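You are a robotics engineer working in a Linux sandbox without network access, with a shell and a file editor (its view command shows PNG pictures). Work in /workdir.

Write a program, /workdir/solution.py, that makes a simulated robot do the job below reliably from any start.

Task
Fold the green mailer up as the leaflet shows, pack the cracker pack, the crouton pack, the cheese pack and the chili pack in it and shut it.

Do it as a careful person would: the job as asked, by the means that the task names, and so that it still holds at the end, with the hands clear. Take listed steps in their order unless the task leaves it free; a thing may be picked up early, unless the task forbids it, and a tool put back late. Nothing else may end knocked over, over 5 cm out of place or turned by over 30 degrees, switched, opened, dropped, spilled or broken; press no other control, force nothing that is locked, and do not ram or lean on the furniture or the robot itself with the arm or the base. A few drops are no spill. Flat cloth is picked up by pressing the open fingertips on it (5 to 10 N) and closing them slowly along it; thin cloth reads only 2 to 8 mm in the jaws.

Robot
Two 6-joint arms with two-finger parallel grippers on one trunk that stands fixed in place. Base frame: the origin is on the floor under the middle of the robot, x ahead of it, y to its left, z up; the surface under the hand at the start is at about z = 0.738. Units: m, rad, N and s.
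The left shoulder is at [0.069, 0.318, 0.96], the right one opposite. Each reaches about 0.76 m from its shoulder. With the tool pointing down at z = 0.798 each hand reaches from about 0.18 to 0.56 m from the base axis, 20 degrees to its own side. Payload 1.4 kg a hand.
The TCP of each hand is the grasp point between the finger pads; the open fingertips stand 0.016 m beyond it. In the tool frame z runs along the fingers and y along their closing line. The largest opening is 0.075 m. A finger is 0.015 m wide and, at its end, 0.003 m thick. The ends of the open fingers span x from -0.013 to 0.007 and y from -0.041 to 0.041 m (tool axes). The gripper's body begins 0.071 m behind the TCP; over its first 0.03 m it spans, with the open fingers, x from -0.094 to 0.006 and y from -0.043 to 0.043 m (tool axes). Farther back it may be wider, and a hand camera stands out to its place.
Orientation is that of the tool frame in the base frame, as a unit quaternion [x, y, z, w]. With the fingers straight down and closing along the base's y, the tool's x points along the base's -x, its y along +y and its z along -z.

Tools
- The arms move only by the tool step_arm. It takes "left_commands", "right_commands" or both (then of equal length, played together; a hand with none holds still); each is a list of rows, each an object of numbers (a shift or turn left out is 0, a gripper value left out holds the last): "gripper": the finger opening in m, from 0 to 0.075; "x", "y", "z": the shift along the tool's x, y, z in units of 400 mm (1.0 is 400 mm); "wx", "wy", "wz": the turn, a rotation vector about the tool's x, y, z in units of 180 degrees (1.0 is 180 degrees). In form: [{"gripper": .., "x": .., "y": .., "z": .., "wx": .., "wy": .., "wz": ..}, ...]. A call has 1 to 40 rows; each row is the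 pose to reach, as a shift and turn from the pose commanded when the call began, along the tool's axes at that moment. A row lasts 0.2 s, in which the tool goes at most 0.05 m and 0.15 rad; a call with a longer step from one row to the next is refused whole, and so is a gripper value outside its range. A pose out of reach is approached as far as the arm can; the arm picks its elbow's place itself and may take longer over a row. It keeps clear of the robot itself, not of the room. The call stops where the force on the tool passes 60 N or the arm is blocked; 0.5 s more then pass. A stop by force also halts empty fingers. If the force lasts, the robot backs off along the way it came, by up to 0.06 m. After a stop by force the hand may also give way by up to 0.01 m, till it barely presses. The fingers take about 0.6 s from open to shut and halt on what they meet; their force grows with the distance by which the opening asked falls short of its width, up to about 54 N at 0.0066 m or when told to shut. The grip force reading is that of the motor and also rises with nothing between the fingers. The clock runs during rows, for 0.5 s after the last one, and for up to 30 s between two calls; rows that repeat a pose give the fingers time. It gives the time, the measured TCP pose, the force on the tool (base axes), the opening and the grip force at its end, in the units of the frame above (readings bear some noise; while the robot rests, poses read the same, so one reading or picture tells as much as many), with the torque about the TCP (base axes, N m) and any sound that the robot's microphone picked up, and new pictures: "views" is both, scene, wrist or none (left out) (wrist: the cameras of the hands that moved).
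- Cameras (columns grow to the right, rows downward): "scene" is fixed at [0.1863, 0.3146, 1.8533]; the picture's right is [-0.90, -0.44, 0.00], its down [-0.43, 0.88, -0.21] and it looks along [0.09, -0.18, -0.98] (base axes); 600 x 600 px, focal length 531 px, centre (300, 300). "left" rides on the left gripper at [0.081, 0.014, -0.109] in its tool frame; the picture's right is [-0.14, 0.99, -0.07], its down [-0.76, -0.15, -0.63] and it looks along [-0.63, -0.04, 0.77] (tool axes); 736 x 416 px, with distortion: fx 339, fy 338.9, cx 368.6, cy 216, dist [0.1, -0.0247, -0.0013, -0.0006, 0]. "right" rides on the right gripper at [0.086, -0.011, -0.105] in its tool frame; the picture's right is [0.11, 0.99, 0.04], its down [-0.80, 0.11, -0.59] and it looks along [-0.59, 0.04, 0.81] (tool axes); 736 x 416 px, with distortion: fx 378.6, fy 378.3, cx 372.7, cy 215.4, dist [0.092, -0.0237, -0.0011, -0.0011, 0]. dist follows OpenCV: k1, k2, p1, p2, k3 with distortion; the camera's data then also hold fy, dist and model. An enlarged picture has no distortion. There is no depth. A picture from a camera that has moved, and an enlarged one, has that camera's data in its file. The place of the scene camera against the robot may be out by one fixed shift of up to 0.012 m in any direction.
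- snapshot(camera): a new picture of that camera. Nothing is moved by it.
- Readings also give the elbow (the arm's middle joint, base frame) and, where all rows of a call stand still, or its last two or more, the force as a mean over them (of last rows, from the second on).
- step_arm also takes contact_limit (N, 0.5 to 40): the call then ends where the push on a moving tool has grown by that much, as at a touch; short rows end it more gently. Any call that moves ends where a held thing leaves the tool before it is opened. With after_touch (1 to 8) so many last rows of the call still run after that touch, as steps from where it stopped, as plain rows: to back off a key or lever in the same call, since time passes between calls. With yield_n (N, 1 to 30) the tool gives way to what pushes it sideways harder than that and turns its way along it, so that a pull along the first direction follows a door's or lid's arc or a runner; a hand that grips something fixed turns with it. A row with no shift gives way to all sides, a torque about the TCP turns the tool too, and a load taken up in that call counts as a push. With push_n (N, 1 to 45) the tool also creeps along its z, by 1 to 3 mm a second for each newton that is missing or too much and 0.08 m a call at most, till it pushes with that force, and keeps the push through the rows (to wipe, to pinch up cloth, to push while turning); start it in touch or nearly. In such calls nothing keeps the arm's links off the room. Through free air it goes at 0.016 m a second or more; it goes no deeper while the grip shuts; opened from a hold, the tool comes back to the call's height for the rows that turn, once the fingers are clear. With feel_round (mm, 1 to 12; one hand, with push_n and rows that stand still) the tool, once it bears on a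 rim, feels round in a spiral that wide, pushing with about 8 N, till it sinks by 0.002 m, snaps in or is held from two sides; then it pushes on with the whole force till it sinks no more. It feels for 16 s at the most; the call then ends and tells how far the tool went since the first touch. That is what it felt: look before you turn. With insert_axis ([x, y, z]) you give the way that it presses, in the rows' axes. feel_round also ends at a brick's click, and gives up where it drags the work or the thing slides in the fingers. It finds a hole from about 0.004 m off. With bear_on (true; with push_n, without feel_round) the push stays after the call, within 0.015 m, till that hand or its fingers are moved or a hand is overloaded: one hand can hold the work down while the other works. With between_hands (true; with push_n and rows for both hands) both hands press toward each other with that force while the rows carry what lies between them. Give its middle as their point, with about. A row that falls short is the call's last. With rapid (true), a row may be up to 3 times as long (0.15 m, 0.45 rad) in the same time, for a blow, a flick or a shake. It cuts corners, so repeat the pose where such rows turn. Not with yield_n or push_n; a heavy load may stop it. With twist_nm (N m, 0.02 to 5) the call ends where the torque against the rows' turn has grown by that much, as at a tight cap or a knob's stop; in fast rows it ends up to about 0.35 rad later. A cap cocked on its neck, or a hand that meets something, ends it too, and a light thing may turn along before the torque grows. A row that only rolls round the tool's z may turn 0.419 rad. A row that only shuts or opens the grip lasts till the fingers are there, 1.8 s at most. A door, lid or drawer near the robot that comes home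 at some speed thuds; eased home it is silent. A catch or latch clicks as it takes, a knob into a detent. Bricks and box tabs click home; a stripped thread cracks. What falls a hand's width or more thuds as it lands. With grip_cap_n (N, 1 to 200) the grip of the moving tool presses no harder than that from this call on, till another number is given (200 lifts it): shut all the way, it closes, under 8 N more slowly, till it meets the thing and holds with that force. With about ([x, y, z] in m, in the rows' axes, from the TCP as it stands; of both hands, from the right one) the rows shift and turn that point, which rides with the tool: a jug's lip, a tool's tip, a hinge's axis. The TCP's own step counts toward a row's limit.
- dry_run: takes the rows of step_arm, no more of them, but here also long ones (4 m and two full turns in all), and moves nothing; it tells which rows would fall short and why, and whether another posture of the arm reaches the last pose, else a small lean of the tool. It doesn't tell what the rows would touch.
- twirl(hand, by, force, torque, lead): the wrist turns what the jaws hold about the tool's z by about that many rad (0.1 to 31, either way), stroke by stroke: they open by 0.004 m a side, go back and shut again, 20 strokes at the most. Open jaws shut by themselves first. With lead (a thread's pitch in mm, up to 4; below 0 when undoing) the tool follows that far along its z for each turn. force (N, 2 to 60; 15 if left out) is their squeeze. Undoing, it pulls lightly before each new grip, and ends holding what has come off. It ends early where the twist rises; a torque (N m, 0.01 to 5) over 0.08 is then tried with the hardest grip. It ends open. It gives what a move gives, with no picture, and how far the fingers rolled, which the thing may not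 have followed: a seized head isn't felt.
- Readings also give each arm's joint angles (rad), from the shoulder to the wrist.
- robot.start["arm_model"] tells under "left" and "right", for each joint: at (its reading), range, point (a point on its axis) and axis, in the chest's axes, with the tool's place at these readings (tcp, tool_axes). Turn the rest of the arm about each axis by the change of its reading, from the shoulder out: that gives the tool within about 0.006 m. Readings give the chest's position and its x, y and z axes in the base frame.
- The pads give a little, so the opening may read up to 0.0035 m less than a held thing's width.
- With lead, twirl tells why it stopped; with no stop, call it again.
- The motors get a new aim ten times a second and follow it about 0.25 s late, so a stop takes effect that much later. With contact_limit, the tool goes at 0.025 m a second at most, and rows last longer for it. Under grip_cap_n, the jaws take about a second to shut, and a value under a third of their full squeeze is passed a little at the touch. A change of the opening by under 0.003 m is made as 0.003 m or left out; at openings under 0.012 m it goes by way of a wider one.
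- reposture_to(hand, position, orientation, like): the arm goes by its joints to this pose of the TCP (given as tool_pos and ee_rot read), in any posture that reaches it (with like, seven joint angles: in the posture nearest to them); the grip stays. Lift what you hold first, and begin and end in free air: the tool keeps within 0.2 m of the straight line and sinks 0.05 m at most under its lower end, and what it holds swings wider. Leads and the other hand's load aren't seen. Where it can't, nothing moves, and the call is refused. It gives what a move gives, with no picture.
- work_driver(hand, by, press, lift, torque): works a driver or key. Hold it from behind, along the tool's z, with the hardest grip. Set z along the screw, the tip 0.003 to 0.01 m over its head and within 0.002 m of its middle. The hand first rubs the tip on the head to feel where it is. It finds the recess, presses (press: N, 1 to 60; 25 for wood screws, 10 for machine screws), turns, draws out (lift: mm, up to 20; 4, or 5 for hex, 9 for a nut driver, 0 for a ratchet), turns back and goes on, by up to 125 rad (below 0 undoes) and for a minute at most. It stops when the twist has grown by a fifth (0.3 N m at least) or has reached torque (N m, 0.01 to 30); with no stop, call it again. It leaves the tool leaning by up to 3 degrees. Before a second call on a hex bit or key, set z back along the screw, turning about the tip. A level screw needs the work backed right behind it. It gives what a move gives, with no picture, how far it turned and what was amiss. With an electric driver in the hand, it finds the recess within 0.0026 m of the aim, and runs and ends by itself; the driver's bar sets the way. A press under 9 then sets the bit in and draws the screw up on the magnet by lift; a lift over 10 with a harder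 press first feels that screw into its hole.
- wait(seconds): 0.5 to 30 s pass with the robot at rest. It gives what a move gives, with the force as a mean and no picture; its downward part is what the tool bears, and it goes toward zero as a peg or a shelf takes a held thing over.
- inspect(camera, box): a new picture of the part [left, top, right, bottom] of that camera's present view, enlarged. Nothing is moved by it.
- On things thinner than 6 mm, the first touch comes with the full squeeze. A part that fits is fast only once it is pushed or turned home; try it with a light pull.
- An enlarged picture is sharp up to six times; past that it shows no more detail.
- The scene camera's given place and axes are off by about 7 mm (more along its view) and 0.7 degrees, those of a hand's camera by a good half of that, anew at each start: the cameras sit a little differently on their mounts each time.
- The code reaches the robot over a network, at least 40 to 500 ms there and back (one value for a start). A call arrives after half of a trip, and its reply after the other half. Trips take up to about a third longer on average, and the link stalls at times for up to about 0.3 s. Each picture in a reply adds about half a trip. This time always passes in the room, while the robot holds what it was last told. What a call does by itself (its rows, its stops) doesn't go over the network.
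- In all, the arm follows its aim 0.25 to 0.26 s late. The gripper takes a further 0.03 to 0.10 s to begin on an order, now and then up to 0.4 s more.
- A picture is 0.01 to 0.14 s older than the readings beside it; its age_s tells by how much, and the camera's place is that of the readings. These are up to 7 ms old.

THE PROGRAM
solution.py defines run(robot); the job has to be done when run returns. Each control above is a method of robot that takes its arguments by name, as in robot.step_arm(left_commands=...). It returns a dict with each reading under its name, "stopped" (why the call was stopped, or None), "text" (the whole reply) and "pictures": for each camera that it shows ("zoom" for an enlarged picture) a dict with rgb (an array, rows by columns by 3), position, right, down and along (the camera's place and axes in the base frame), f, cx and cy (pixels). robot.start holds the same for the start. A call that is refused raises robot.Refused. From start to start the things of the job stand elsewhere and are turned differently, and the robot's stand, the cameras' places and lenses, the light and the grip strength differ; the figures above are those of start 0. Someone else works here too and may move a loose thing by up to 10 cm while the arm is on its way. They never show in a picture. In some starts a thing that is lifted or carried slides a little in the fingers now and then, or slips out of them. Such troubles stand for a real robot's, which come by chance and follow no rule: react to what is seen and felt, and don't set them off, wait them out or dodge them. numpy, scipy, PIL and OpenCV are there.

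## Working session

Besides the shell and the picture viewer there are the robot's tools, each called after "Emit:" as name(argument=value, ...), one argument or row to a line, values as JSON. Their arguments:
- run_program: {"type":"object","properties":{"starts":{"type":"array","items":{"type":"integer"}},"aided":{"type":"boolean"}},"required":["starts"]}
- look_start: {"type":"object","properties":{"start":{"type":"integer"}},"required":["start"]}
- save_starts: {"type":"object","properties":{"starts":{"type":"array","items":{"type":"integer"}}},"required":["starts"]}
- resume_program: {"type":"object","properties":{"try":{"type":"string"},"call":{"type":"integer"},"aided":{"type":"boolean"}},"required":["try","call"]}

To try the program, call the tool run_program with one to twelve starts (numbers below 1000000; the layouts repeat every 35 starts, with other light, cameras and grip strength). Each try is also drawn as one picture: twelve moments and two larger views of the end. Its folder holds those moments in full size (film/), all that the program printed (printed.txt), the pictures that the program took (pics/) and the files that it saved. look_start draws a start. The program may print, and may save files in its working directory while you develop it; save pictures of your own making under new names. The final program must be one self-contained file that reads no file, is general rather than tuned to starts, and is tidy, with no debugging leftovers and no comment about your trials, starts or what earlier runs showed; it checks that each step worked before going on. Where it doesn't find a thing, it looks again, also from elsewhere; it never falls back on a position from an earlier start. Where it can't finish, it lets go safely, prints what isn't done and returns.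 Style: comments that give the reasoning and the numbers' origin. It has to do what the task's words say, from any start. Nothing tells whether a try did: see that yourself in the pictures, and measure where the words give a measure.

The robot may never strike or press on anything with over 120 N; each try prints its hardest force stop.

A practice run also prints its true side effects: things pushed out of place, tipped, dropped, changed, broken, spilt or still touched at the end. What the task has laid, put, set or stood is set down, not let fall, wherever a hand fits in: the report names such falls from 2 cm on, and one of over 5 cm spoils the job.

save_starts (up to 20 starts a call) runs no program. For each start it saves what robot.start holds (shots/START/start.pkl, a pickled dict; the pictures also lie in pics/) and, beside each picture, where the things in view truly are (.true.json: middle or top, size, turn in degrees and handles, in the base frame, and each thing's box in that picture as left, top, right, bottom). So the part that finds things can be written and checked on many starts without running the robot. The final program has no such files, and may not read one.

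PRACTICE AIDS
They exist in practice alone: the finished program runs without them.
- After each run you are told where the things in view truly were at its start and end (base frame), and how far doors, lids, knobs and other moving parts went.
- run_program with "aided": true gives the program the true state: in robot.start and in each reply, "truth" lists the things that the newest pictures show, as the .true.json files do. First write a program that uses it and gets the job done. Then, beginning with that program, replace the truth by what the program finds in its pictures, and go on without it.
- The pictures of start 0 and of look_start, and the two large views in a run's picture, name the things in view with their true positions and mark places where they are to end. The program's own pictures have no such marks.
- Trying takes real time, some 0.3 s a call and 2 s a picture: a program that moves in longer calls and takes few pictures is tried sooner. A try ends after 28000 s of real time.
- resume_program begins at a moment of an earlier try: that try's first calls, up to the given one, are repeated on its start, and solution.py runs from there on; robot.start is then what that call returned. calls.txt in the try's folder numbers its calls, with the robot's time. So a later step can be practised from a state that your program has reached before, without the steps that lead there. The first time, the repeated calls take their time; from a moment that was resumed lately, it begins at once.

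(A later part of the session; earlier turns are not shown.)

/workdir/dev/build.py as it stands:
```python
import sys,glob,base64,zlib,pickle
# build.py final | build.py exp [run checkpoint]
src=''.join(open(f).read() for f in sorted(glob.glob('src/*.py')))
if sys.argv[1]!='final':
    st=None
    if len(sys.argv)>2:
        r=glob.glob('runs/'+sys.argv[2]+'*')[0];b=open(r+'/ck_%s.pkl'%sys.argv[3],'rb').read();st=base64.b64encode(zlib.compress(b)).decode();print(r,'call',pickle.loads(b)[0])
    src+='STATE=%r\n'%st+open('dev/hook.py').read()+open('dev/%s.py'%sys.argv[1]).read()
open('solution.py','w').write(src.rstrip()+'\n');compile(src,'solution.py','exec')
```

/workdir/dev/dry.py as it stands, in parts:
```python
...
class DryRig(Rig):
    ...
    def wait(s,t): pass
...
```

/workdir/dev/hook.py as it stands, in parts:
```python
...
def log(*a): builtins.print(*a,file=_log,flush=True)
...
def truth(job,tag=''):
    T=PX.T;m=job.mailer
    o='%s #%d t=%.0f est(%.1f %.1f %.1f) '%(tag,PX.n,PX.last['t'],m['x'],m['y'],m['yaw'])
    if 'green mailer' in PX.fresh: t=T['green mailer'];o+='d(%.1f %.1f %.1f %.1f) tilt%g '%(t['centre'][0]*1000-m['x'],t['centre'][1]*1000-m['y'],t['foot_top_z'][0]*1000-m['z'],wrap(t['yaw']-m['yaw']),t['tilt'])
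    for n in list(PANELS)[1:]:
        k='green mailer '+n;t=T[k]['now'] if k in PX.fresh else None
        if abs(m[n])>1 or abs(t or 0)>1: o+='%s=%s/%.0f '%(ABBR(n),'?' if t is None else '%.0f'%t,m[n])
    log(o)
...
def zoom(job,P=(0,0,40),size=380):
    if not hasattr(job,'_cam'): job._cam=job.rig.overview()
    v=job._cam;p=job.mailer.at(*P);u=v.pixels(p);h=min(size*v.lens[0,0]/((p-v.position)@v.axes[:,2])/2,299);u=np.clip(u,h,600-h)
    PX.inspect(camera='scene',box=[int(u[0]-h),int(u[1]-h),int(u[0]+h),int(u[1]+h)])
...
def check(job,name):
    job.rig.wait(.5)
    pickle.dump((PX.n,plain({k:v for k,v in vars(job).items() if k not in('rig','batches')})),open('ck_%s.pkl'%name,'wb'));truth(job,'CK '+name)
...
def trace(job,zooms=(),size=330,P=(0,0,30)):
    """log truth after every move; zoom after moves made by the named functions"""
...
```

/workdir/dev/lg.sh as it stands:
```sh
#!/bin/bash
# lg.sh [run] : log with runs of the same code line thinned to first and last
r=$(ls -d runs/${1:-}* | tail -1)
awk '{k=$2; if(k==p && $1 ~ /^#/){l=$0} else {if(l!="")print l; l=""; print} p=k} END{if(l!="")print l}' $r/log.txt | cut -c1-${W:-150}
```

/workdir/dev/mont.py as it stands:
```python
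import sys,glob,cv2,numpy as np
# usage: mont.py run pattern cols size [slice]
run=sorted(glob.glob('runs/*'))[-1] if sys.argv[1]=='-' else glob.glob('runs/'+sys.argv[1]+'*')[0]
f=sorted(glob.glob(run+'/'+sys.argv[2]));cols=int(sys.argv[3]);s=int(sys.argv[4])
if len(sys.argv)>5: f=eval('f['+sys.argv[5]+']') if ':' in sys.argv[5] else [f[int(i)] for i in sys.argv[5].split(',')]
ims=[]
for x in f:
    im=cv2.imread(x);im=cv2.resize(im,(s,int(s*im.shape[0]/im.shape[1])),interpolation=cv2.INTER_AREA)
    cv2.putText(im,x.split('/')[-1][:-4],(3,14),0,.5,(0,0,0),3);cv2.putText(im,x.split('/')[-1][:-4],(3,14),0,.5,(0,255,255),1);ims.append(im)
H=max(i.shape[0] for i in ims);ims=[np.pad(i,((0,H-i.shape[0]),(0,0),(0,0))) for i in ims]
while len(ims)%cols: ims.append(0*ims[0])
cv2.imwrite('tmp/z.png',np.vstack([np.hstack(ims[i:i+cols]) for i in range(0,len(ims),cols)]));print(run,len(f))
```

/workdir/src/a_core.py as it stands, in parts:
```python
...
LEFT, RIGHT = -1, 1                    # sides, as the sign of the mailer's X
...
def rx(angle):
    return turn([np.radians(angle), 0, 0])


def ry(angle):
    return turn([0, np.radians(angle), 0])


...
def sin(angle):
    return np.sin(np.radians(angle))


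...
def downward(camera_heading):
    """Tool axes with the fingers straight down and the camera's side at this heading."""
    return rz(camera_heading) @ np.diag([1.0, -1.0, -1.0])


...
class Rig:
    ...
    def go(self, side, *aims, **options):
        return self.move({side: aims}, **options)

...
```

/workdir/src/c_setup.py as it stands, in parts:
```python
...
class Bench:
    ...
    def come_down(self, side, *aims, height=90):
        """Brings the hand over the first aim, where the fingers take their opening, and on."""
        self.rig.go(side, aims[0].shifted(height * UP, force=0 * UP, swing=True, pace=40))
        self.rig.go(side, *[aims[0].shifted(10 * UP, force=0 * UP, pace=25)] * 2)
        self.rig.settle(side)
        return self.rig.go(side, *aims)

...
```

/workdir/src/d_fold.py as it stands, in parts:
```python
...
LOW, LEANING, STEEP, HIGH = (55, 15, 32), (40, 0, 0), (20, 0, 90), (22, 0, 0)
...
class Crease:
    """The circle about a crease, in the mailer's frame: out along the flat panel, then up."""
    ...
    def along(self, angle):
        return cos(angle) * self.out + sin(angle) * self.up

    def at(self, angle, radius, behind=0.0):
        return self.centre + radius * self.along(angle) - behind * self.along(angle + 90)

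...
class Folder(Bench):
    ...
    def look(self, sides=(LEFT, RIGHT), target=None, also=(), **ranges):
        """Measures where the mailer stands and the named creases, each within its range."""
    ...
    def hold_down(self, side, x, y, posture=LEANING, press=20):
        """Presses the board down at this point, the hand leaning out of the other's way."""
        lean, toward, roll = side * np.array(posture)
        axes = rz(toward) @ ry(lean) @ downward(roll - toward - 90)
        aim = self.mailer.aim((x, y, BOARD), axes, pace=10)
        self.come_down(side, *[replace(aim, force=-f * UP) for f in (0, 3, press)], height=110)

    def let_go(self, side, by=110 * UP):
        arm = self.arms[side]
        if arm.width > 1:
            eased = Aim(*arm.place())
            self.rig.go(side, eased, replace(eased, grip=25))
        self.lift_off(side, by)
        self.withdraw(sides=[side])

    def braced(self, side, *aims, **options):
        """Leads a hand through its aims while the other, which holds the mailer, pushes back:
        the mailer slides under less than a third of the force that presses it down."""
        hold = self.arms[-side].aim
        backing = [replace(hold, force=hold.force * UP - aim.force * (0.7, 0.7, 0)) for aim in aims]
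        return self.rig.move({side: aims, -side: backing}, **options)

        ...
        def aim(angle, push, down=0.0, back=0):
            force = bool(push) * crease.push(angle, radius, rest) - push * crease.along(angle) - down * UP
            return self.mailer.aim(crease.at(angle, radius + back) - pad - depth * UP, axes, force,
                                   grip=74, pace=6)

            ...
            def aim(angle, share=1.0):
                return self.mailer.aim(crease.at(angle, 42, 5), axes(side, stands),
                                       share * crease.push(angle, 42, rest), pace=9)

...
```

View /workdir/tmp/z.png

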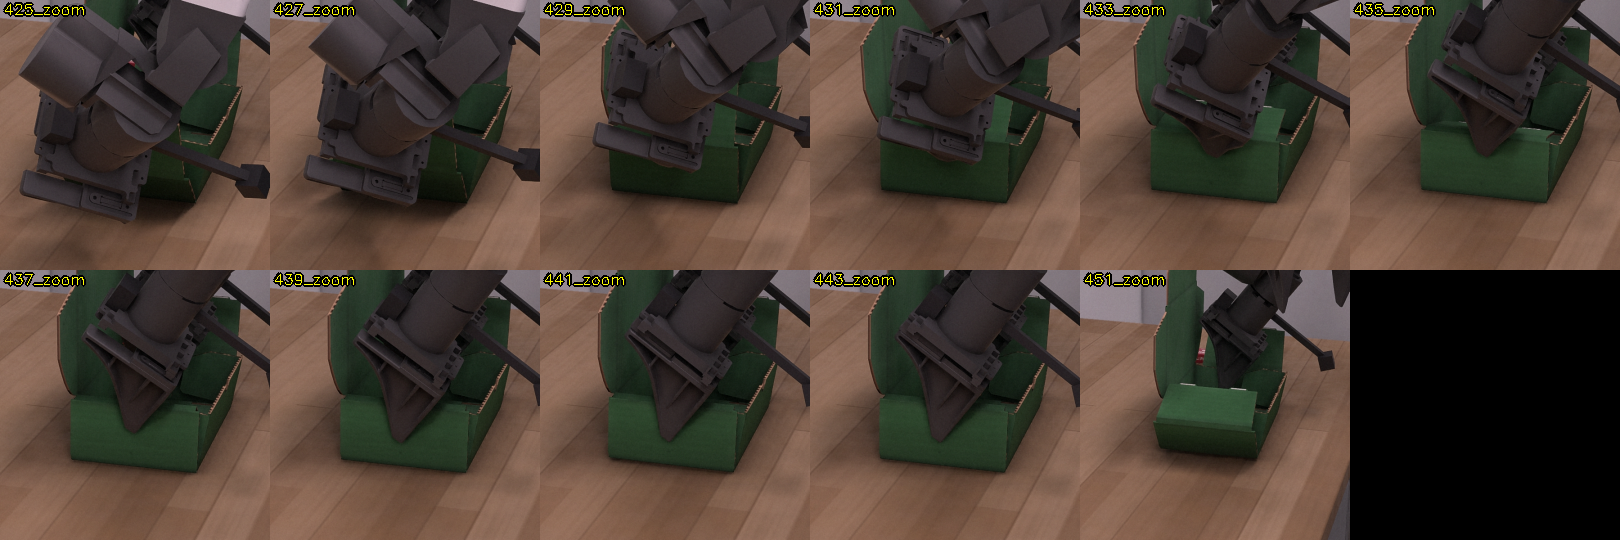

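```bash
cd /workdir
cat > dev/g5.py <<'E'
def main(job):
    trace(job)
    for _ in range(4): job.rig.wait(30)
    job.let_go(RIGHT);job.look(back_wall=(20,95));check(job,'x')
E
python3 dev/build.py g5 036 rl2
```

```text
runs/036_start8 call 398
```

Emit:
resume_program(
  try="036_start8",
  call=398,
  aided=true,
)

```text
start 8: the program ran to its end; ended at 883 s after 12 calls; force stops 0; side effects: none; picture: runs/037_start8/film.png
truly, at the start (base frame, m): green mailer middle [0.374, 0.178, 0.75], turned -50.0 degrees; cracker pack middle [0.361, -0.101, 0.757], turned 89.0 degrees; green mailer inside top [0.377, 0.18, 0.751], turned -50.0 degrees; crouton pack middle [0.461, 0.555, 0.757], turned -126.0 degrees; cheese pack middle [0.566, 0.522, 0.757], turned -176.0 degrees; chili pack middle [0.421, -0.282, 0.757], turned 89.0 degrees; green mailer left outer wall middle [0.287, 0.281, 0.75], turned to 0.0 degrees (shut 90.0, open 0.0); green mailer left wall top middle [0.265, 0.308, 0.75], turned to 0.0 degrees (shut 90.0, open 0.0); green mailer left front ear middle [0.219, 0.216, 0.75], turned to -0.0 degrees (shut 90.0, open 0.0); green mailer left inner wall middle [0.243, 0.334, 0.75], turned to 0.0 degrees (shut 90.0, open 0.0); green mailer left back ear middle [0.363, 0.337, 0.75], turned to 0.0 degrees (shut 90.0, open 0.0); green mailer front wall middle [0.301, 0.116, 0.75], turned to 0.0 degrees (shut 90.0, open 0.0); green mailer right front ear middle [0.384, 0.019, 0.75], turned to -0.0 degrees (shut 90.0, open 0.0); green mailer back wall middle [0.447, 0.239, 0.75], turned to -0.0 degrees (shut 90.0, open 0.0); green mailer left lid wing middle [0.446, 0.389, 0.75], turned to 0.0 degrees (shut 90.0, open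 0.0); green mailer right outer wall middle [0.461, 0.074, 0.75], turned to 0.0 degrees (shut 90.0, open 0.0)
truly, at the end (base frame, m): green mailer middle [0.377, 0.005, 0.75], turned -90.0 degrees; cracker pack middle [0.42, -0.402, 0.757], turned -13.0 degrees; green mailer inside top [0.381, 0.005, 0.751], turned -90.0 degrees; crouton pack middle [0.461, 0.555, 0.757], turned -126.0 degrees; cheese pack middle [0.566, 0.522, 0.757], turned -176.0 degrees; chili pack middle [0.494, -0.327, 0.757], turned 176.0 degrees; green mailer right inner wall middle [0.379, -0.164, 0.825], turned to 1.2 degrees (shut 90.0, open 0.0); green mailer left inner wall middle [0.377, 0.122, 0.82], turned to 66.8 degrees (shut 90.0, open 0.0); green mailer left wall top middle [0.376, 0.149, 0.802], turned to 34.0 degrees (shut 90.0, open 0.0); green mailer right wall top middle [0.379, -0.146, 0.796], turned to 12.8 degrees (shut 90.0, open 0.0); green mailer left front ear middle [0.336, 0.105, 0.785], turned to 89.2 degrees (shut 90.0, open 0.0); green mailer right front ear middle [0.337, -0.094, 0.785], turned to 91.7 degrees (shut 90.0, open 0.0); green mailer left outer wall middle [0.377, 0.129, 0.774], turned to 50.6 degrees (shut 90.0, open 0.0); green mailer right outer wall middle [0.378, -0.121, 0.772], turned to 43.8 degrees (shut 90.0, open 0.0); green mailer front wall middle [0.308, 0.005, 0.781], turned to 80.0 degrees (shut 90.0, open 0.0); green mailer left back ear middle [0.442, 0.106, 0.791], turned to 88.5 degrees (shut 90.0, open 0.0)
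truly, parts that move: green mailer left outer wall turns from 90 (shut) to 0 (open) degrees: 0 at the start, 0 to 90.4 on the way, 50.6 at the end; green mailer left wall top turns from 90 (shut) to 0 (open) degrees: 0 at the start, 0 to 66.4 on the way, 34 at the end; green mailer left front ear turns from 90 (shut) to 0 (open) degrees: -0 at the start, -0 to 96.1 on the way, 89.2 at the end; green mailer left inner wall turns from 90 (shut) to 0 (open) degrees: 0 at the start, 0 to 119 on the way, 66.8 at the end; green mailer left back ear turns from 90 (shut) to 0 (open) degrees: 0 at the start, 0 to 91.7 on the way, 88.5 at the end; green mailer front wall turns from 90 (shut) to 0 (open) degrees: 0 at the start, 0 to 80.3 on the way, 80 at the end; green mailer right front ear turns from 90 (shut) to 0 (open) degrees: -0 at the start, -0 to 91.9 on the way, 91.7 at the end; green mailer back wall turns from 90 (shut) to 0 (open) degrees: -0 at the start, -0 to 92.1 on the way, 44.4 at the end
```

```bash
cd /workdir && W=220 dev/lg.sh
```

```text
 #403 let_go:4 r tip[102 19 22] off[1 -3 -2] w25 F[0.1 0.3 0.5] d(4 -24 3) bw=44 fw=80 lbe=88 rbe=87 rfe=92 riw=1 row=44 rwt=13
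LOOK 0.7s #409 t=881 est(382.2 4.3 -90.3) d(-5.2 0.7 -3.1 0.3) tilt0 fw=80/79 bw=?/45 lfe=89/90 lbe=88/89 low=51/90 lwt=34/90 liw=67/90 rfe=92/90 rbe=?/87 row=44/40 rwt=13/25 riw=1/0 
CK x #410 t=883 est(382.2 4.3 -90.3) d(-5.2 0.7 -3.1 0.3) tilt0 fw=80/79 bw=?/45 lfe=89/90 lbe=88/89 low=51/90 lwt=34/90 liw=67/90 rfe=92/90 rbe=?/87 row=44/40 rwt=13/25 riw=1/0 
real 143 cpu 1
```

```bash
cd /workdir && cat > dev/g5.py <<'E'
def main(job):
    job.hold_down(RIGHT,18,30,LOW,20);job.look([LEFT],front_wall=(60,100))
    c=Crease((-25,-64,1.5),(0,-1,0),200);axes=ry(-15)@downward(180)
    def over(a,f): return job.mailer.aim(c.at(a,46,1.5+2.5*sin(a)),axes,f*c.along(a+90),pace=6)
    fw=lambda:'%.1f'%PX.T['green mailer front wall']['now']
    job.come_down(LEFT,over(55,0),height=45)
    for f,sec in ((5,0),(5,0),(5,0),(5,30),(5,60),(9,0),(14,0)):
        job.rig.go(LEFT,over(80,0),over(100,2),over(120,3.5),over(135,5),over(135,f),over(135,f))
        for _ in range(sec//30): job.rig.wait(30)
        top=fw()
        job.rig.go(LEFT,over(135,5),over(120,3.5),over(100,2),over(85,0),over(70,0),over(60,0))
        log(f,sec,top,fw())
E
python3 dev/build.py g5 030 fw
```

```text
runs/030_start8 call 217
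```

Emit:
resume_program(
  try="030_start8",
  call=217,
  aided=true,
)

```text
start 8: the program ran to its end; ended at 581 s after 27 calls; force stops 0; side effects: tb box is still touched; picture: runs/038_start8/film.png
truly, at the start (base frame, m): green mailer middle [0.374, 0.178, 0.75], turned -50.0 degrees; cracker pack middle [0.361, -0.101, 0.757], turned 89.0 degrees; green mailer inside top [0.377, 0.18, 0.751], turned -50.0 degrees; crouton pack middle [0.461, 0.555, 0.757], turned -126.0 degrees; cheese pack middle [0.566, 0.522, 0.757], turned -176.0 degrees; chili pack middle [0.421, -0.282, 0.757], turned 89.0 degrees; green mailer left outer wall middle [0.287, 0.281, 0.75], turned to 0.0 degrees (shut 90.0, open 0.0); green mailer left wall top middle [0.265, 0.308, 0.75], turned to 0.0 degrees (shut 90.0, open 0.0); green mailer left front ear middle [0.219, 0.216, 0.75], turned to -0.0 degrees (shut 90.0, open 0.0); green mailer left inner wall middle [0.243, 0.334, 0.75], turned to 0.0 degrees (shut 90.0, open 0.0); green mailer left back ear middle [0.363, 0.337, 0.75], turned to 0.0 degrees (shut 90.0, open 0.0); green mailer front wall middle [0.301, 0.116, 0.75], turned to 0.0 degrees (shut 90.0, open 0.0); green mailer right front ear middle [0.384, 0.019, 0.75], turned to -0.0 degrees (shut 90.0, open 0.0); green mailer back wall middle [0.447, 0.239, 0.75], turned to -0.0 degrees (shut 90.0, open 0.0); green mailer left lid wing middle [0.446, 0.389, 0.75], turned to 0.0 degrees (shut 90.0, open 0.0); green mailer right outer wall middle [0.461, 0.074, 0.75], turned to 0.0 degrees (shut 90.0, open 0.0)
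truly, at the end (base frame, m): green mailer middle [0.371, -0.001, 0.75], turned -88.0 degrees; cracker pack middle [0.42, -0.402, 0.757], turned -13.0 degrees; green mailer inside top [0.375, -0.001, 0.751], turned -88.0 degrees; crouton pack middle [0.461, 0.555, 0.757], turned -126.0 degrees; cheese pack middle [0.566, 0.522, 0.757], turned -176.0 degrees; chili pack middle [0.494, -0.327, 0.757], turned 176.0 degrees; green mailer front wall middle [0.303, -0.003, 0.781], turned to 82.7 degrees (shut 90.0, open 0.0); green mailer back wall middle [0.466, 0.002, 0.75], turned to 0.0 degrees (shut 90.0, open 0.0); green mailer left front ear middle [0.298, 0.126, 0.78], turned to -1.3 degrees (shut 90.0, open 0.0); green mailer right outer wall middle [0.375, -0.136, 0.75], turned to 0.2 degrees (shut 90.0, open 0.0); green mailer right back ear middle [0.469, -0.126, 0.75], turned to 1.1 degrees (shut 90.0, open 0.0); green mailer right wall top middle [0.376, -0.17, 0.75], turned to 0.3 degrees (shut 90.0, open 0.0); green mailer right front ear middle [0.306, -0.131, 0.78], turned to -1.3 degrees (shut 90.0, open 0.0); green mailer left outer wall middle [0.366, 0.134, 0.75], turned to 0.1 degrees (shut 90.0, open 0.0); green mailer lid middle [0.56, 0.006, 0.75], turned to -0.0 degrees (shut 90.0, open 0.0); green mailer left back ear middle [0.461, 0.131, 0.75], turned to 0.1 degrees (shut 90.0, open 0.0)
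truly, parts that move: green mailer left outer wall turns from 90 (shut) to 0 (open) degrees: 0 at the start, 0 to 0.4 on the way, 0.1 at the end; green mailer left wall top turns from 90 (shut) to 0 (open) degrees: 0 at the start, 0 to 0.3 on the way, 0.3 at the end; green mailer left front ear turns from 90 (shut) to 0 (open) degrees: -0 at the start, -12 to -0 on the way, -1.3 at the end; green mailer left inner wall turns from 90 (shut) to 0 (open) degrees: 0 at the start, 0 to 0.4 on the way, 0.4 at the end; green mailer left back ear turns from 90 (shut) to 0 (open) degrees: 0 at the start, 0 to 0.3 on the way, 0.1 at the end; green mailer front wall turns from 90 (shut) to 0 (open) degrees: 0 at the start, 0 to 140.9 on the way, 82.7 at the end; green mailer right front ear turns from 90 (shut) to 0 (open) degrees: -0 at the start, -12 to -0 on the way, -1.3 at the end; green mailer back wall turns from 90 (shut) to 0 (open) degrees: -0 at the start, -0.2 to 0.7 on the way, 0 at the end
```

```bash
cd /workdir && W=220 dev/lg.sh
```

```text
5 0 135.1 81.5
5 0 135.0 81.5
5 0 135.4 81.5
5 30 135.4 81.5
5 60 135.3 81.5
9 0 137.1 81.6
14 0 140.9 82.7
real 241 cpu 1
```

```bash
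cd /workdir
cat > dev/g6.py <<'E'
def main(job):
    trace(job);side=LEFT;self=job
    def aim(out, up, tilt, grip, inward, down):
        axes = ry(tilt * side) @ rx(33) @ downward(-90)
        tip = np.array([side * (103.2 + out), -3, up]) + side * grip / 2 * axes[:, 1]
        return self.mailer.aim(tip, axes, (-side * inward, 0, -down), grip=grip, pace=7)
    def go(*rows,**o): self.braced(side,*[aim(*r) for r in rows],**o);zoom(job,(-90,-30,50),200);truth(job)
    self.come_down(side, aim(135, 38, 50, 60, 0, 0), height=60)
    go((100, 40, 50, 60, 0.5, 0), (45, 50, 50, 60, 2, 0), (2, 48, 50, 60, 2.5, 1.5))
    go((2, 50, 50, 38, 3, 3),(2,50,50,24,3,10))
    go((2,50,50,23,3,20))
    go((2,50,50,23,3,30))
    go((2,50,50,24,3,5),(2,50,45,40,2.5,2.5),(2, 48, 35, 50, 2.5, 2.5),(2, 46, 20, 45, 2, 3.5), (2, 42, 10, 42, 1.5, 3.5))
    go((2, 40, 5, 30, 1.5, 2))
    go(*[(-3.4, 38, 0, 0, 1, 1)]*2,grip_cap_n=12)
    go((-3.4, 36, 0, 0, 1, 15))
    go((-3.4, 30, 0, 0, 1, 25))
    check(job,'p')
E
python3 dev/build.py g6 035 bw
```

```text
runs/035_start8 call 365
```

Emit:
resume_program(
  try="035_start8",
  call=365,
  aided=true,
)

```text
start 8: the program ran to its end; ended at 751 s after 24 calls; force stops 0; side effects: tb box is still touched; tb box right back ear is still touched; tb box left side is still touched; tb box left inner is still touched; picture: runs/039_start8/film.png
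truly, at the start (base frame, m): green mailer middle [0.374, 0.178, 0.75], turned -50.0 degrees; cracker pack middle [0.361, -0.101, 0.757], turned 89.0 degrees; green mailer inside top [0.377, 0.18, 0.751], turned -50.0 degrees; crouton pack middle [0.461, 0.555, 0.757], turned -126.0 degrees; cheese pack middle [0.566, 0.522, 0.757], turned -176.0 degrees; chili pack middle [0.421, -0.282, 0.757], turned 89.0 degrees; green mailer left outer wall middle [0.287, 0.281, 0.75], turned to 0.0 degrees (shut 90.0, open 0.0); green mailer left wall top middle [0.265, 0.308, 0.75], turned to 0.0 degrees (shut 90.0, open 0.0); green mailer left front ear middle [0.219, 0.216, 0.75], turned to -0.0 degrees (shut 90.0, open 0.0); green mailer left inner wall middle [0.243, 0.334, 0.75], turned to 0.0 degrees (shut 90.0, open 0.0); green mailer left back ear middle [0.363, 0.337, 0.75], turned to 0.0 degrees (shut 90.0, open 0.0); green mailer front wall middle [0.301, 0.116, 0.75], turned to 0.0 degrees (shut 90.0, open 0.0); green mailer right front ear middle [0.384, 0.019, 0.75], turned to -0.0 degrees (shut 90.0, open 0.0); green mailer back wall middle [0.447, 0.239, 0.75], turned to -0.0 degrees (shut 90.0, open 0.0); green mailer left lid wing middle [0.446, 0.389, 0.75], turned to 0.0 degrees (shut 90.0, open 0.0); green mailer right outer wall middle [0.461, 0.074, 0.75], turned to 0.0 degrees (shut 90.0, open 0.0)
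truly, at the end (base frame, m): green mailer middle [0.387, 0.0, 0.75], turned -87.0 degrees; cracker pack middle [0.42, -0.402, 0.757], turned -13.0 degrees; green mailer inside top [0.391, 0.0, 0.751], turned -87.0 degrees; crouton pack middle [0.461, 0.555, 0.757], turned -126.0 degrees; cheese pack middle [0.566, 0.522, 0.757], turned -176.0 degrees; green mailer left outer wall middle [0.381, 0.103, 0.782], turned to 90.0 degrees (shut 90.0, open 0.0); green mailer left inner wall middle [0.381, 0.094, 0.784], turned to 104.0 degrees (shut 90.0, open 0.0); green mailer right back ear middle [0.428, -0.096, 0.78], turned to 92.8 degrees (shut 90.0, open 0.0); green mailer left front ear middle [0.342, 0.097, 0.783], turned to 90.5 degrees (shut 90.0, open 0.0); green mailer right outer wall middle [0.395, -0.125, 0.772], turned to 44.8 degrees (shut 90.0, open 0.0); green mailer left wall top middle [0.381, 0.1, 0.814], turned to 70.3 degrees (shut 90.0, open 0.0); green mailer right front ear middle [0.354, -0.101, 0.783], turned to 91.2 degrees (shut 90.0, open 0.0); green mailer left back ear middle [0.416, 0.102, 0.78], turned to 89.6 degrees (shut 90.0, open 0.0); green mailer right wall top middle [0.396, -0.149, 0.797], turned to 12.8 degrees (shut 90.0, open 0.0); green mailer right inner wall middle [0.397, -0.167, 0.826], turned to 1.2 degrees (shut 90.0, open 0.0); green mailer right lid wing middle [0.457, -0.111, 0.877], turned to 0.2 degrees (shut 90.0, open 0.0)
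truly, parts that move: green mailer left outer wall turns from 90 (shut) to 0 (open) degrees: 0 at the start, 0 to 90.4 on the way, 90 at the end; green mailer left wall top turns from 90 (shut) to 0 (open) degrees: 0 at the start, 0 to 82.6 on the way, 70.3 at the end; green mailer left front ear turns from 90 (shut) to 0 (open) degrees: -0 at the start, -0 to 96.6 on the way, 90.5 at the end; green mailer left inner wall turns from 90 (shut) to 0 (open) degrees: 0 at the start, 0 to 104 on the way, 104 at the end; green mailer left back ear turns from 90 (shut) to 0 (open) degrees: 0 at the start, 0 to 90.8 on the way, 89.6 at the end; green mailer front wall turns from 90 (shut) to 0 (open) degrees: 0 at the start, 0 to 79.9 on the way, 79.9 at the end; green mailer right front ear turns from 90 (shut) to 0 (open) degrees: -0 at the start, -0 to 91.7 on the way, 91.2 at the end; green mailer back wall turns from 90 (shut) to 0 (open) degrees: -0 at the start, -0 to 92.1 on the way, 92.1 at the end
```

```bash
cd /workdir && cat $(ls -d runs/* | tail -1)/log.txt | sed -E 's/ r[a-z]{2}=[-0-9/?]+//g; s/\/[0-9]+//g; s/est\([^)]*\)//' | cut -c1-140; python3 dev/mont.py - 'pics/*zoom.png' 5 300
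```

```text
 #369 main:7 l tip[-219 -3 61] off[0 0 0] w60 F[-0. -0.2 -0.1] d(-3 -3 1) TILT1 bw=92 liw=1 low=42 lwt=26
 #370 go:0 l tip[-91 -4 66] off[-6 -1 -5] w60 F[5.2 1.2 -2.5] d(-2 -3 1) lbe=90 lfe=90 liw=12 low=89 lwt=51
 #372 t=730  d(-3.2 2.1 -3.1 0.9) tilt0 fw=? bw=? lfe=90 lbe=90 low=89 lwt=51 liw=12 llw=-5 
 #373 go:0 l tip[-95 -3 62] off[2 0 3] w25 F[2.9 0.1 -11.2] d(2 -3 1) lbe=91 lfe=95 liw=9 llw=-2 low=90 lwt=60
 #374 t=733  d(-3.2 -1.9 -3.1 0.9) tilt0 fw=? bw=? lfe=95 lbe=91 low=90 lwt=60 liw=9 llw=-2 
 #375 go:0 l tip[-98 -7 55] off[0 -4 -4] w23 F[2.9 -0.6 -20.8] d(2 -3 1) lbe=90 lfe=97 liw=12 llw=-2 low=90 lwt=70
 #376 t=736  d(-3.2 -1.9 -3.1 0.9) tilt0 fw=? bw=? lfe=97 lbe=90 low=90 lwt=70 liw=12 
   > 377 stopped in row 4 (left hand): the held thing left the tool; the commanded pose is now the measured one
 #377 go:0 l tip[-93 4 69] off[0 0 0] w23 F[-0. -0. 0.] d(5 -0 1) TILT1 lbe=90 lfe=92 liw=7 low=90 lwt=47
 #378 t=738  d(-1.2 -4.9 -3.1 0.9) tilt0 fw=? bw=? lfe=91 lbe=90 low=90 lwt=48 liw=7 llw=-2 
 #379 go:0 l tip[-82 -15 28] off[2 -12 -18] w43 F[-0.5 -0.2 2. ] d(2 -10 5) lbe=90 lfe=93 liw=62 low=90 lwt=78
 #380 t=742  d(-10.2 -1.9 -3.1 4.9) tilt0 fw=? bw=? lfe=93 lbe=90 low=90 lwt=78 liw=62 
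 #381 go:0 l tip[-88 -16 25] off[3 -13 -16] w30 F[-0. 0.9 1.6] d(3 -11 5) lbe=90 lfe=89 liw=73 low=89 lwt=83
 #382 t=743  d(-11.2 -2.9 -3.1 4.9) tilt0 fw=? bw=? lfe=89 lbe=90 low=89 lwt=83 liw=73 
 #383 go:0 l tip[-94 -15 23] off[6 -12 -15] w19 F[-0.3 1.9 0. ] d(0 -10 4) lbe=90 lfe=90 liw=91 low=90 lwt=77
 #384 t=745  d(-10.2 0.1 -3.1 3.9) tilt0 fw=? bw=? lfe=90 lbe=90 low=90 lwt=77 liw=91 
 #385 go:0 l tip[-97 -17 20] off[3 -14 -16] w19 F[-0.2 0.5 -12.9] d(0 -10 4) lbe=90 lfe=90 liw=92 low=90 lwt=76
 #386 t=748  d(-10.2 0.1 -3.1 3.9) tilt0 fw=? bw=? lfe=90 lbe=90 low=90 lwt=76 liw=92 
   > 387 left hand out of reach, approached as far as the arm can: row 8 (row 8: the arm would meet the robot's body; short by 0.005 m and 
 #387 go:0 l tip[-101 -34 1] off[44 63 33] w16 F[-1.7 -1.4 -15.1] d(-2 -13 5) lbe=90 lfe=90 liw=104 low=90 lwt=70
 #388 t=750  d(-13.2 2.1 -3.1 4.9) tilt0 fw=? bw=? lfe=90 lbe=90 low=90 lwt=70 liw=104 
CK p #389 t=751  d(-13.2 2.1 -3.1 4.9) tilt0 fw=? bw=? lfe=90 lbe=90 low=90 lwt=70 liw=104 
real 80 cpu 1
runs/039_start8 9
```

View /workdir/tmp/z.png

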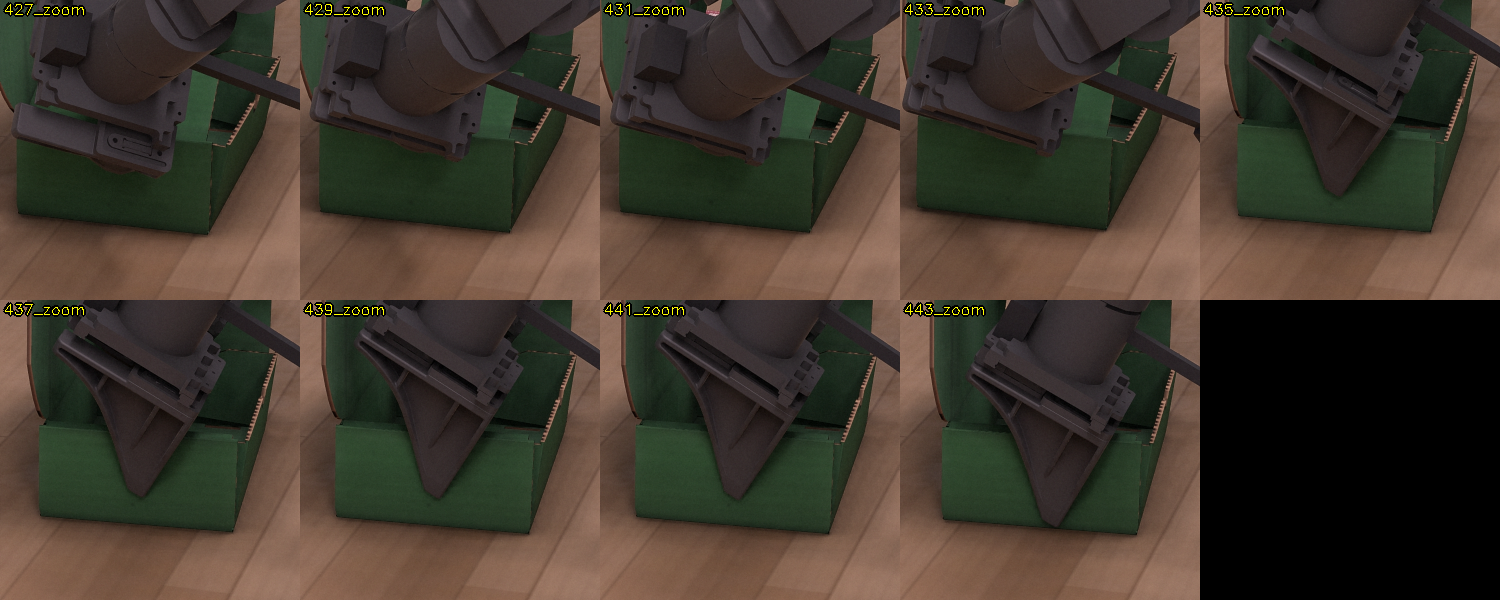

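```bash
cd /workdir
cat > dev/g6.py <<'E'
def main(job):
    trace(job);side=LEFT;self=job
    job.rig.go(LEFT,*[job.arms[LEFT].aim]*3,grip_cap_n=50);zoom(job);truth(job)
    job.let_go(LEFT);job.look([LEFT]);zoom(job);check(job,'p')
E
python3 dev/build.py g6 039 p
```

```text
runs/039_start8 call 389
```

Emit:
resume_program(
  try="039_start8",
  call=389,
  aided=true,
)

```text
start 8: the program ran to its end; ended at 763 s after 10 calls; force stops 0; side effects: tb box right back ear is still touched; picture: runs/040_start8/film.png
truly, at the start (base frame, m): green mailer middle [0.374, 0.178, 0.75], turned -50.0 degrees; cracker pack middle [0.361, -0.101, 0.757], turned 89.0 degrees; green mailer inside top [0.377, 0.18, 0.751], turned -50.0 degrees; crouton pack middle [0.461, 0.555, 0.757], turned -126.0 degrees; cheese pack middle [0.566, 0.522, 0.757], turned -176.0 degrees; chili pack middle [0.421, -0.282, 0.757], turned 89.0 degrees; green mailer left outer wall middle [0.287, 0.281, 0.75], turned to 0.0 degrees (shut 90.0, open 0.0); green mailer left wall top middle [0.265, 0.308, 0.75], turned to 0.0 degrees (shut 90.0, open 0.0); green mailer left front ear middle [0.219, 0.216, 0.75], turned to -0.0 degrees (shut 90.0, open 0.0); green mailer left inner wall middle [0.243, 0.334, 0.75], turned to 0.0 degrees (shut 90.0, open 0.0); green mailer left back ear middle [0.363, 0.337, 0.75], turned to 0.0 degrees (shut 90.0, open 0.0); green mailer front wall middle [0.301, 0.116, 0.75], turned to 0.0 degrees (shut 90.0, open 0.0); green mailer right front ear middle [0.384, 0.019, 0.75], turned to -0.0 degrees (shut 90.0, open 0.0); green mailer back wall middle [0.447, 0.239, 0.75], turned to -0.0 degrees (shut 90.0, open 0.0); green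 mailer left lid wing middle [0.446, 0.389, 0.75], turned to 0.0 degrees (shut 90.0, open 0.0); green mailer right outer wall middle [0.461, 0.074, 0.75], turned to 0.0 degrees (shut 90.0, open 0.0)
truly, at the end (base frame, m): green mailer middle [0.389, 0.003, 0.752], turned -87.0 degrees; cracker pack middle [0.42, -0.402, 0.757], turned -13.0 degrees; green mailer inside top [0.393, 0.003, 0.753], turned -87.0 degrees; crouton pack middle [0.461, 0.555, 0.757], turned -126.0 degrees; cheese pack middle [0.566, 0.522, 0.757], turned -176.0 degrees; chili pack middle [0.494, -0.327, 0.757], turned 176.0 degrees; green mailer right back ear middle [0.428, -0.094, 0.78], turned to 92.2 degrees (shut 90.0, open 0.0); green mailer right outer wall middle [0.394, -0.123, 0.772], turned to 44.7 degrees (shut 90.0, open 0.0); green mailer right front ear middle [0.354, -0.098, 0.783], turned to 91.4 degrees (shut 90.0, open 0.0); green mailer right wall top middle [0.395, -0.147, 0.796], turned to 12.8 degrees (shut 90.0, open 0.0); green mailer right inner wall middle [0.396, -0.166, 0.825], turned to 1.2 degrees (shut 90.0, open 0.0); green mailer right lid wing middle [0.458, -0.112, 0.876], turned to 0.2 degrees (shut 90.0, open 0.0); green mailer back wall middle [0.452, 0.005, 0.783], turned to 90.3 degrees (shut 90.0, open 0.0); green mailer front wall middle [0.321, 0.0, 0.783], turned to 83.5 degrees (shut 90.0, open 0.0); green mailer lid middle [0.453, 0.004, 0.877], turned to -1.0 degrees (shut 90.0, open 0.0); green mailer left inner wall middle [0.384, 0.099, 0.788], turned to 107.9 degrees (shut 90.0, open 0.0)
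truly, parts that move: green mailer left outer wall turns from 90 (shut) to 0 (open) degrees: 0 at the start, 0 to 90.4 on the way, 89.9 at the end; green mailer left wall top turns from 90 (shut) to 0 (open) degrees: 0 at the start, 0 to 82.6 on the way, 71.1 at the end; green mailer left front ear turns from 90 (shut) to 0 (open) degrees: -0 at the start, -0 to 96.6 on the way, 89.6 at the end; green mailer left inner wall turns from 90 (shut) to 0 (open) degrees: 0 at the start, 0 to 109.9 on the way, 107.9 at the end; green mailer left back ear turns from 90 (shut) to 0 (open) degrees: 0 at the start, 0 to 90.8 on the way, 89.6 at the end; green mailer front wall turns from 90 (shut) to 0 (open) degrees: 0 at the start, 0 to 83.5 on the way, 83.5 at the end; green mailer right front ear turns from 90 (shut) to 0 (open) degrees: -0 at the start, -0 to 91.7 on the way, 91.4 at the end; green mailer back wall turns from 90 (shut) to 0 (open) degrees: -0 at the start, -0 to 92.1 on the way, 90.3 at the end
```

```bash
cd /workdir && cat $(ls -d runs/* | tail -1)/log.txt | sed -E 's/ r[a-z]{2}=[-0-9/?]+//g; s/\/[0-9]+//g; s/est\([^)]*\)//' | cut -c1-140
```

```text
 #390 main:2 l tip[-104 -34 1] off[41 63 33] w9 F[-1.4 -1.4 -14.5] d(-2 -13 5) lbe=90 lfe=90 liw=110 low=90 lwt=70
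 #391 t=752  d(-13.2 2.1 -3.1 4.9) tilt0 fw=? bw=? lfe=90 lbe=90 low=90 lwt=70 liw=110 
 #392 let_go:4 l tip[-105 -29 5] off[-2 5 3] w25 F[1.4 1. -5. ] d(-1 -13 5) lbe=90 lfe=90 liw=109 low=90 lwt=71
LOOK 0.2s #397 t=761  d(-8.2 11.5 -3.1 0.4) tilt1 fw=84 bw=90 lfe=? lbe=? low=? lwt=? liw=108 
CK p #399 t=762  d(-8.2 11.5 -3.1 0.4) tilt1 fw=84 bw=90 lfe=? lbe=? low=? lwt=? liw=108 
real 26 cpu 1
```

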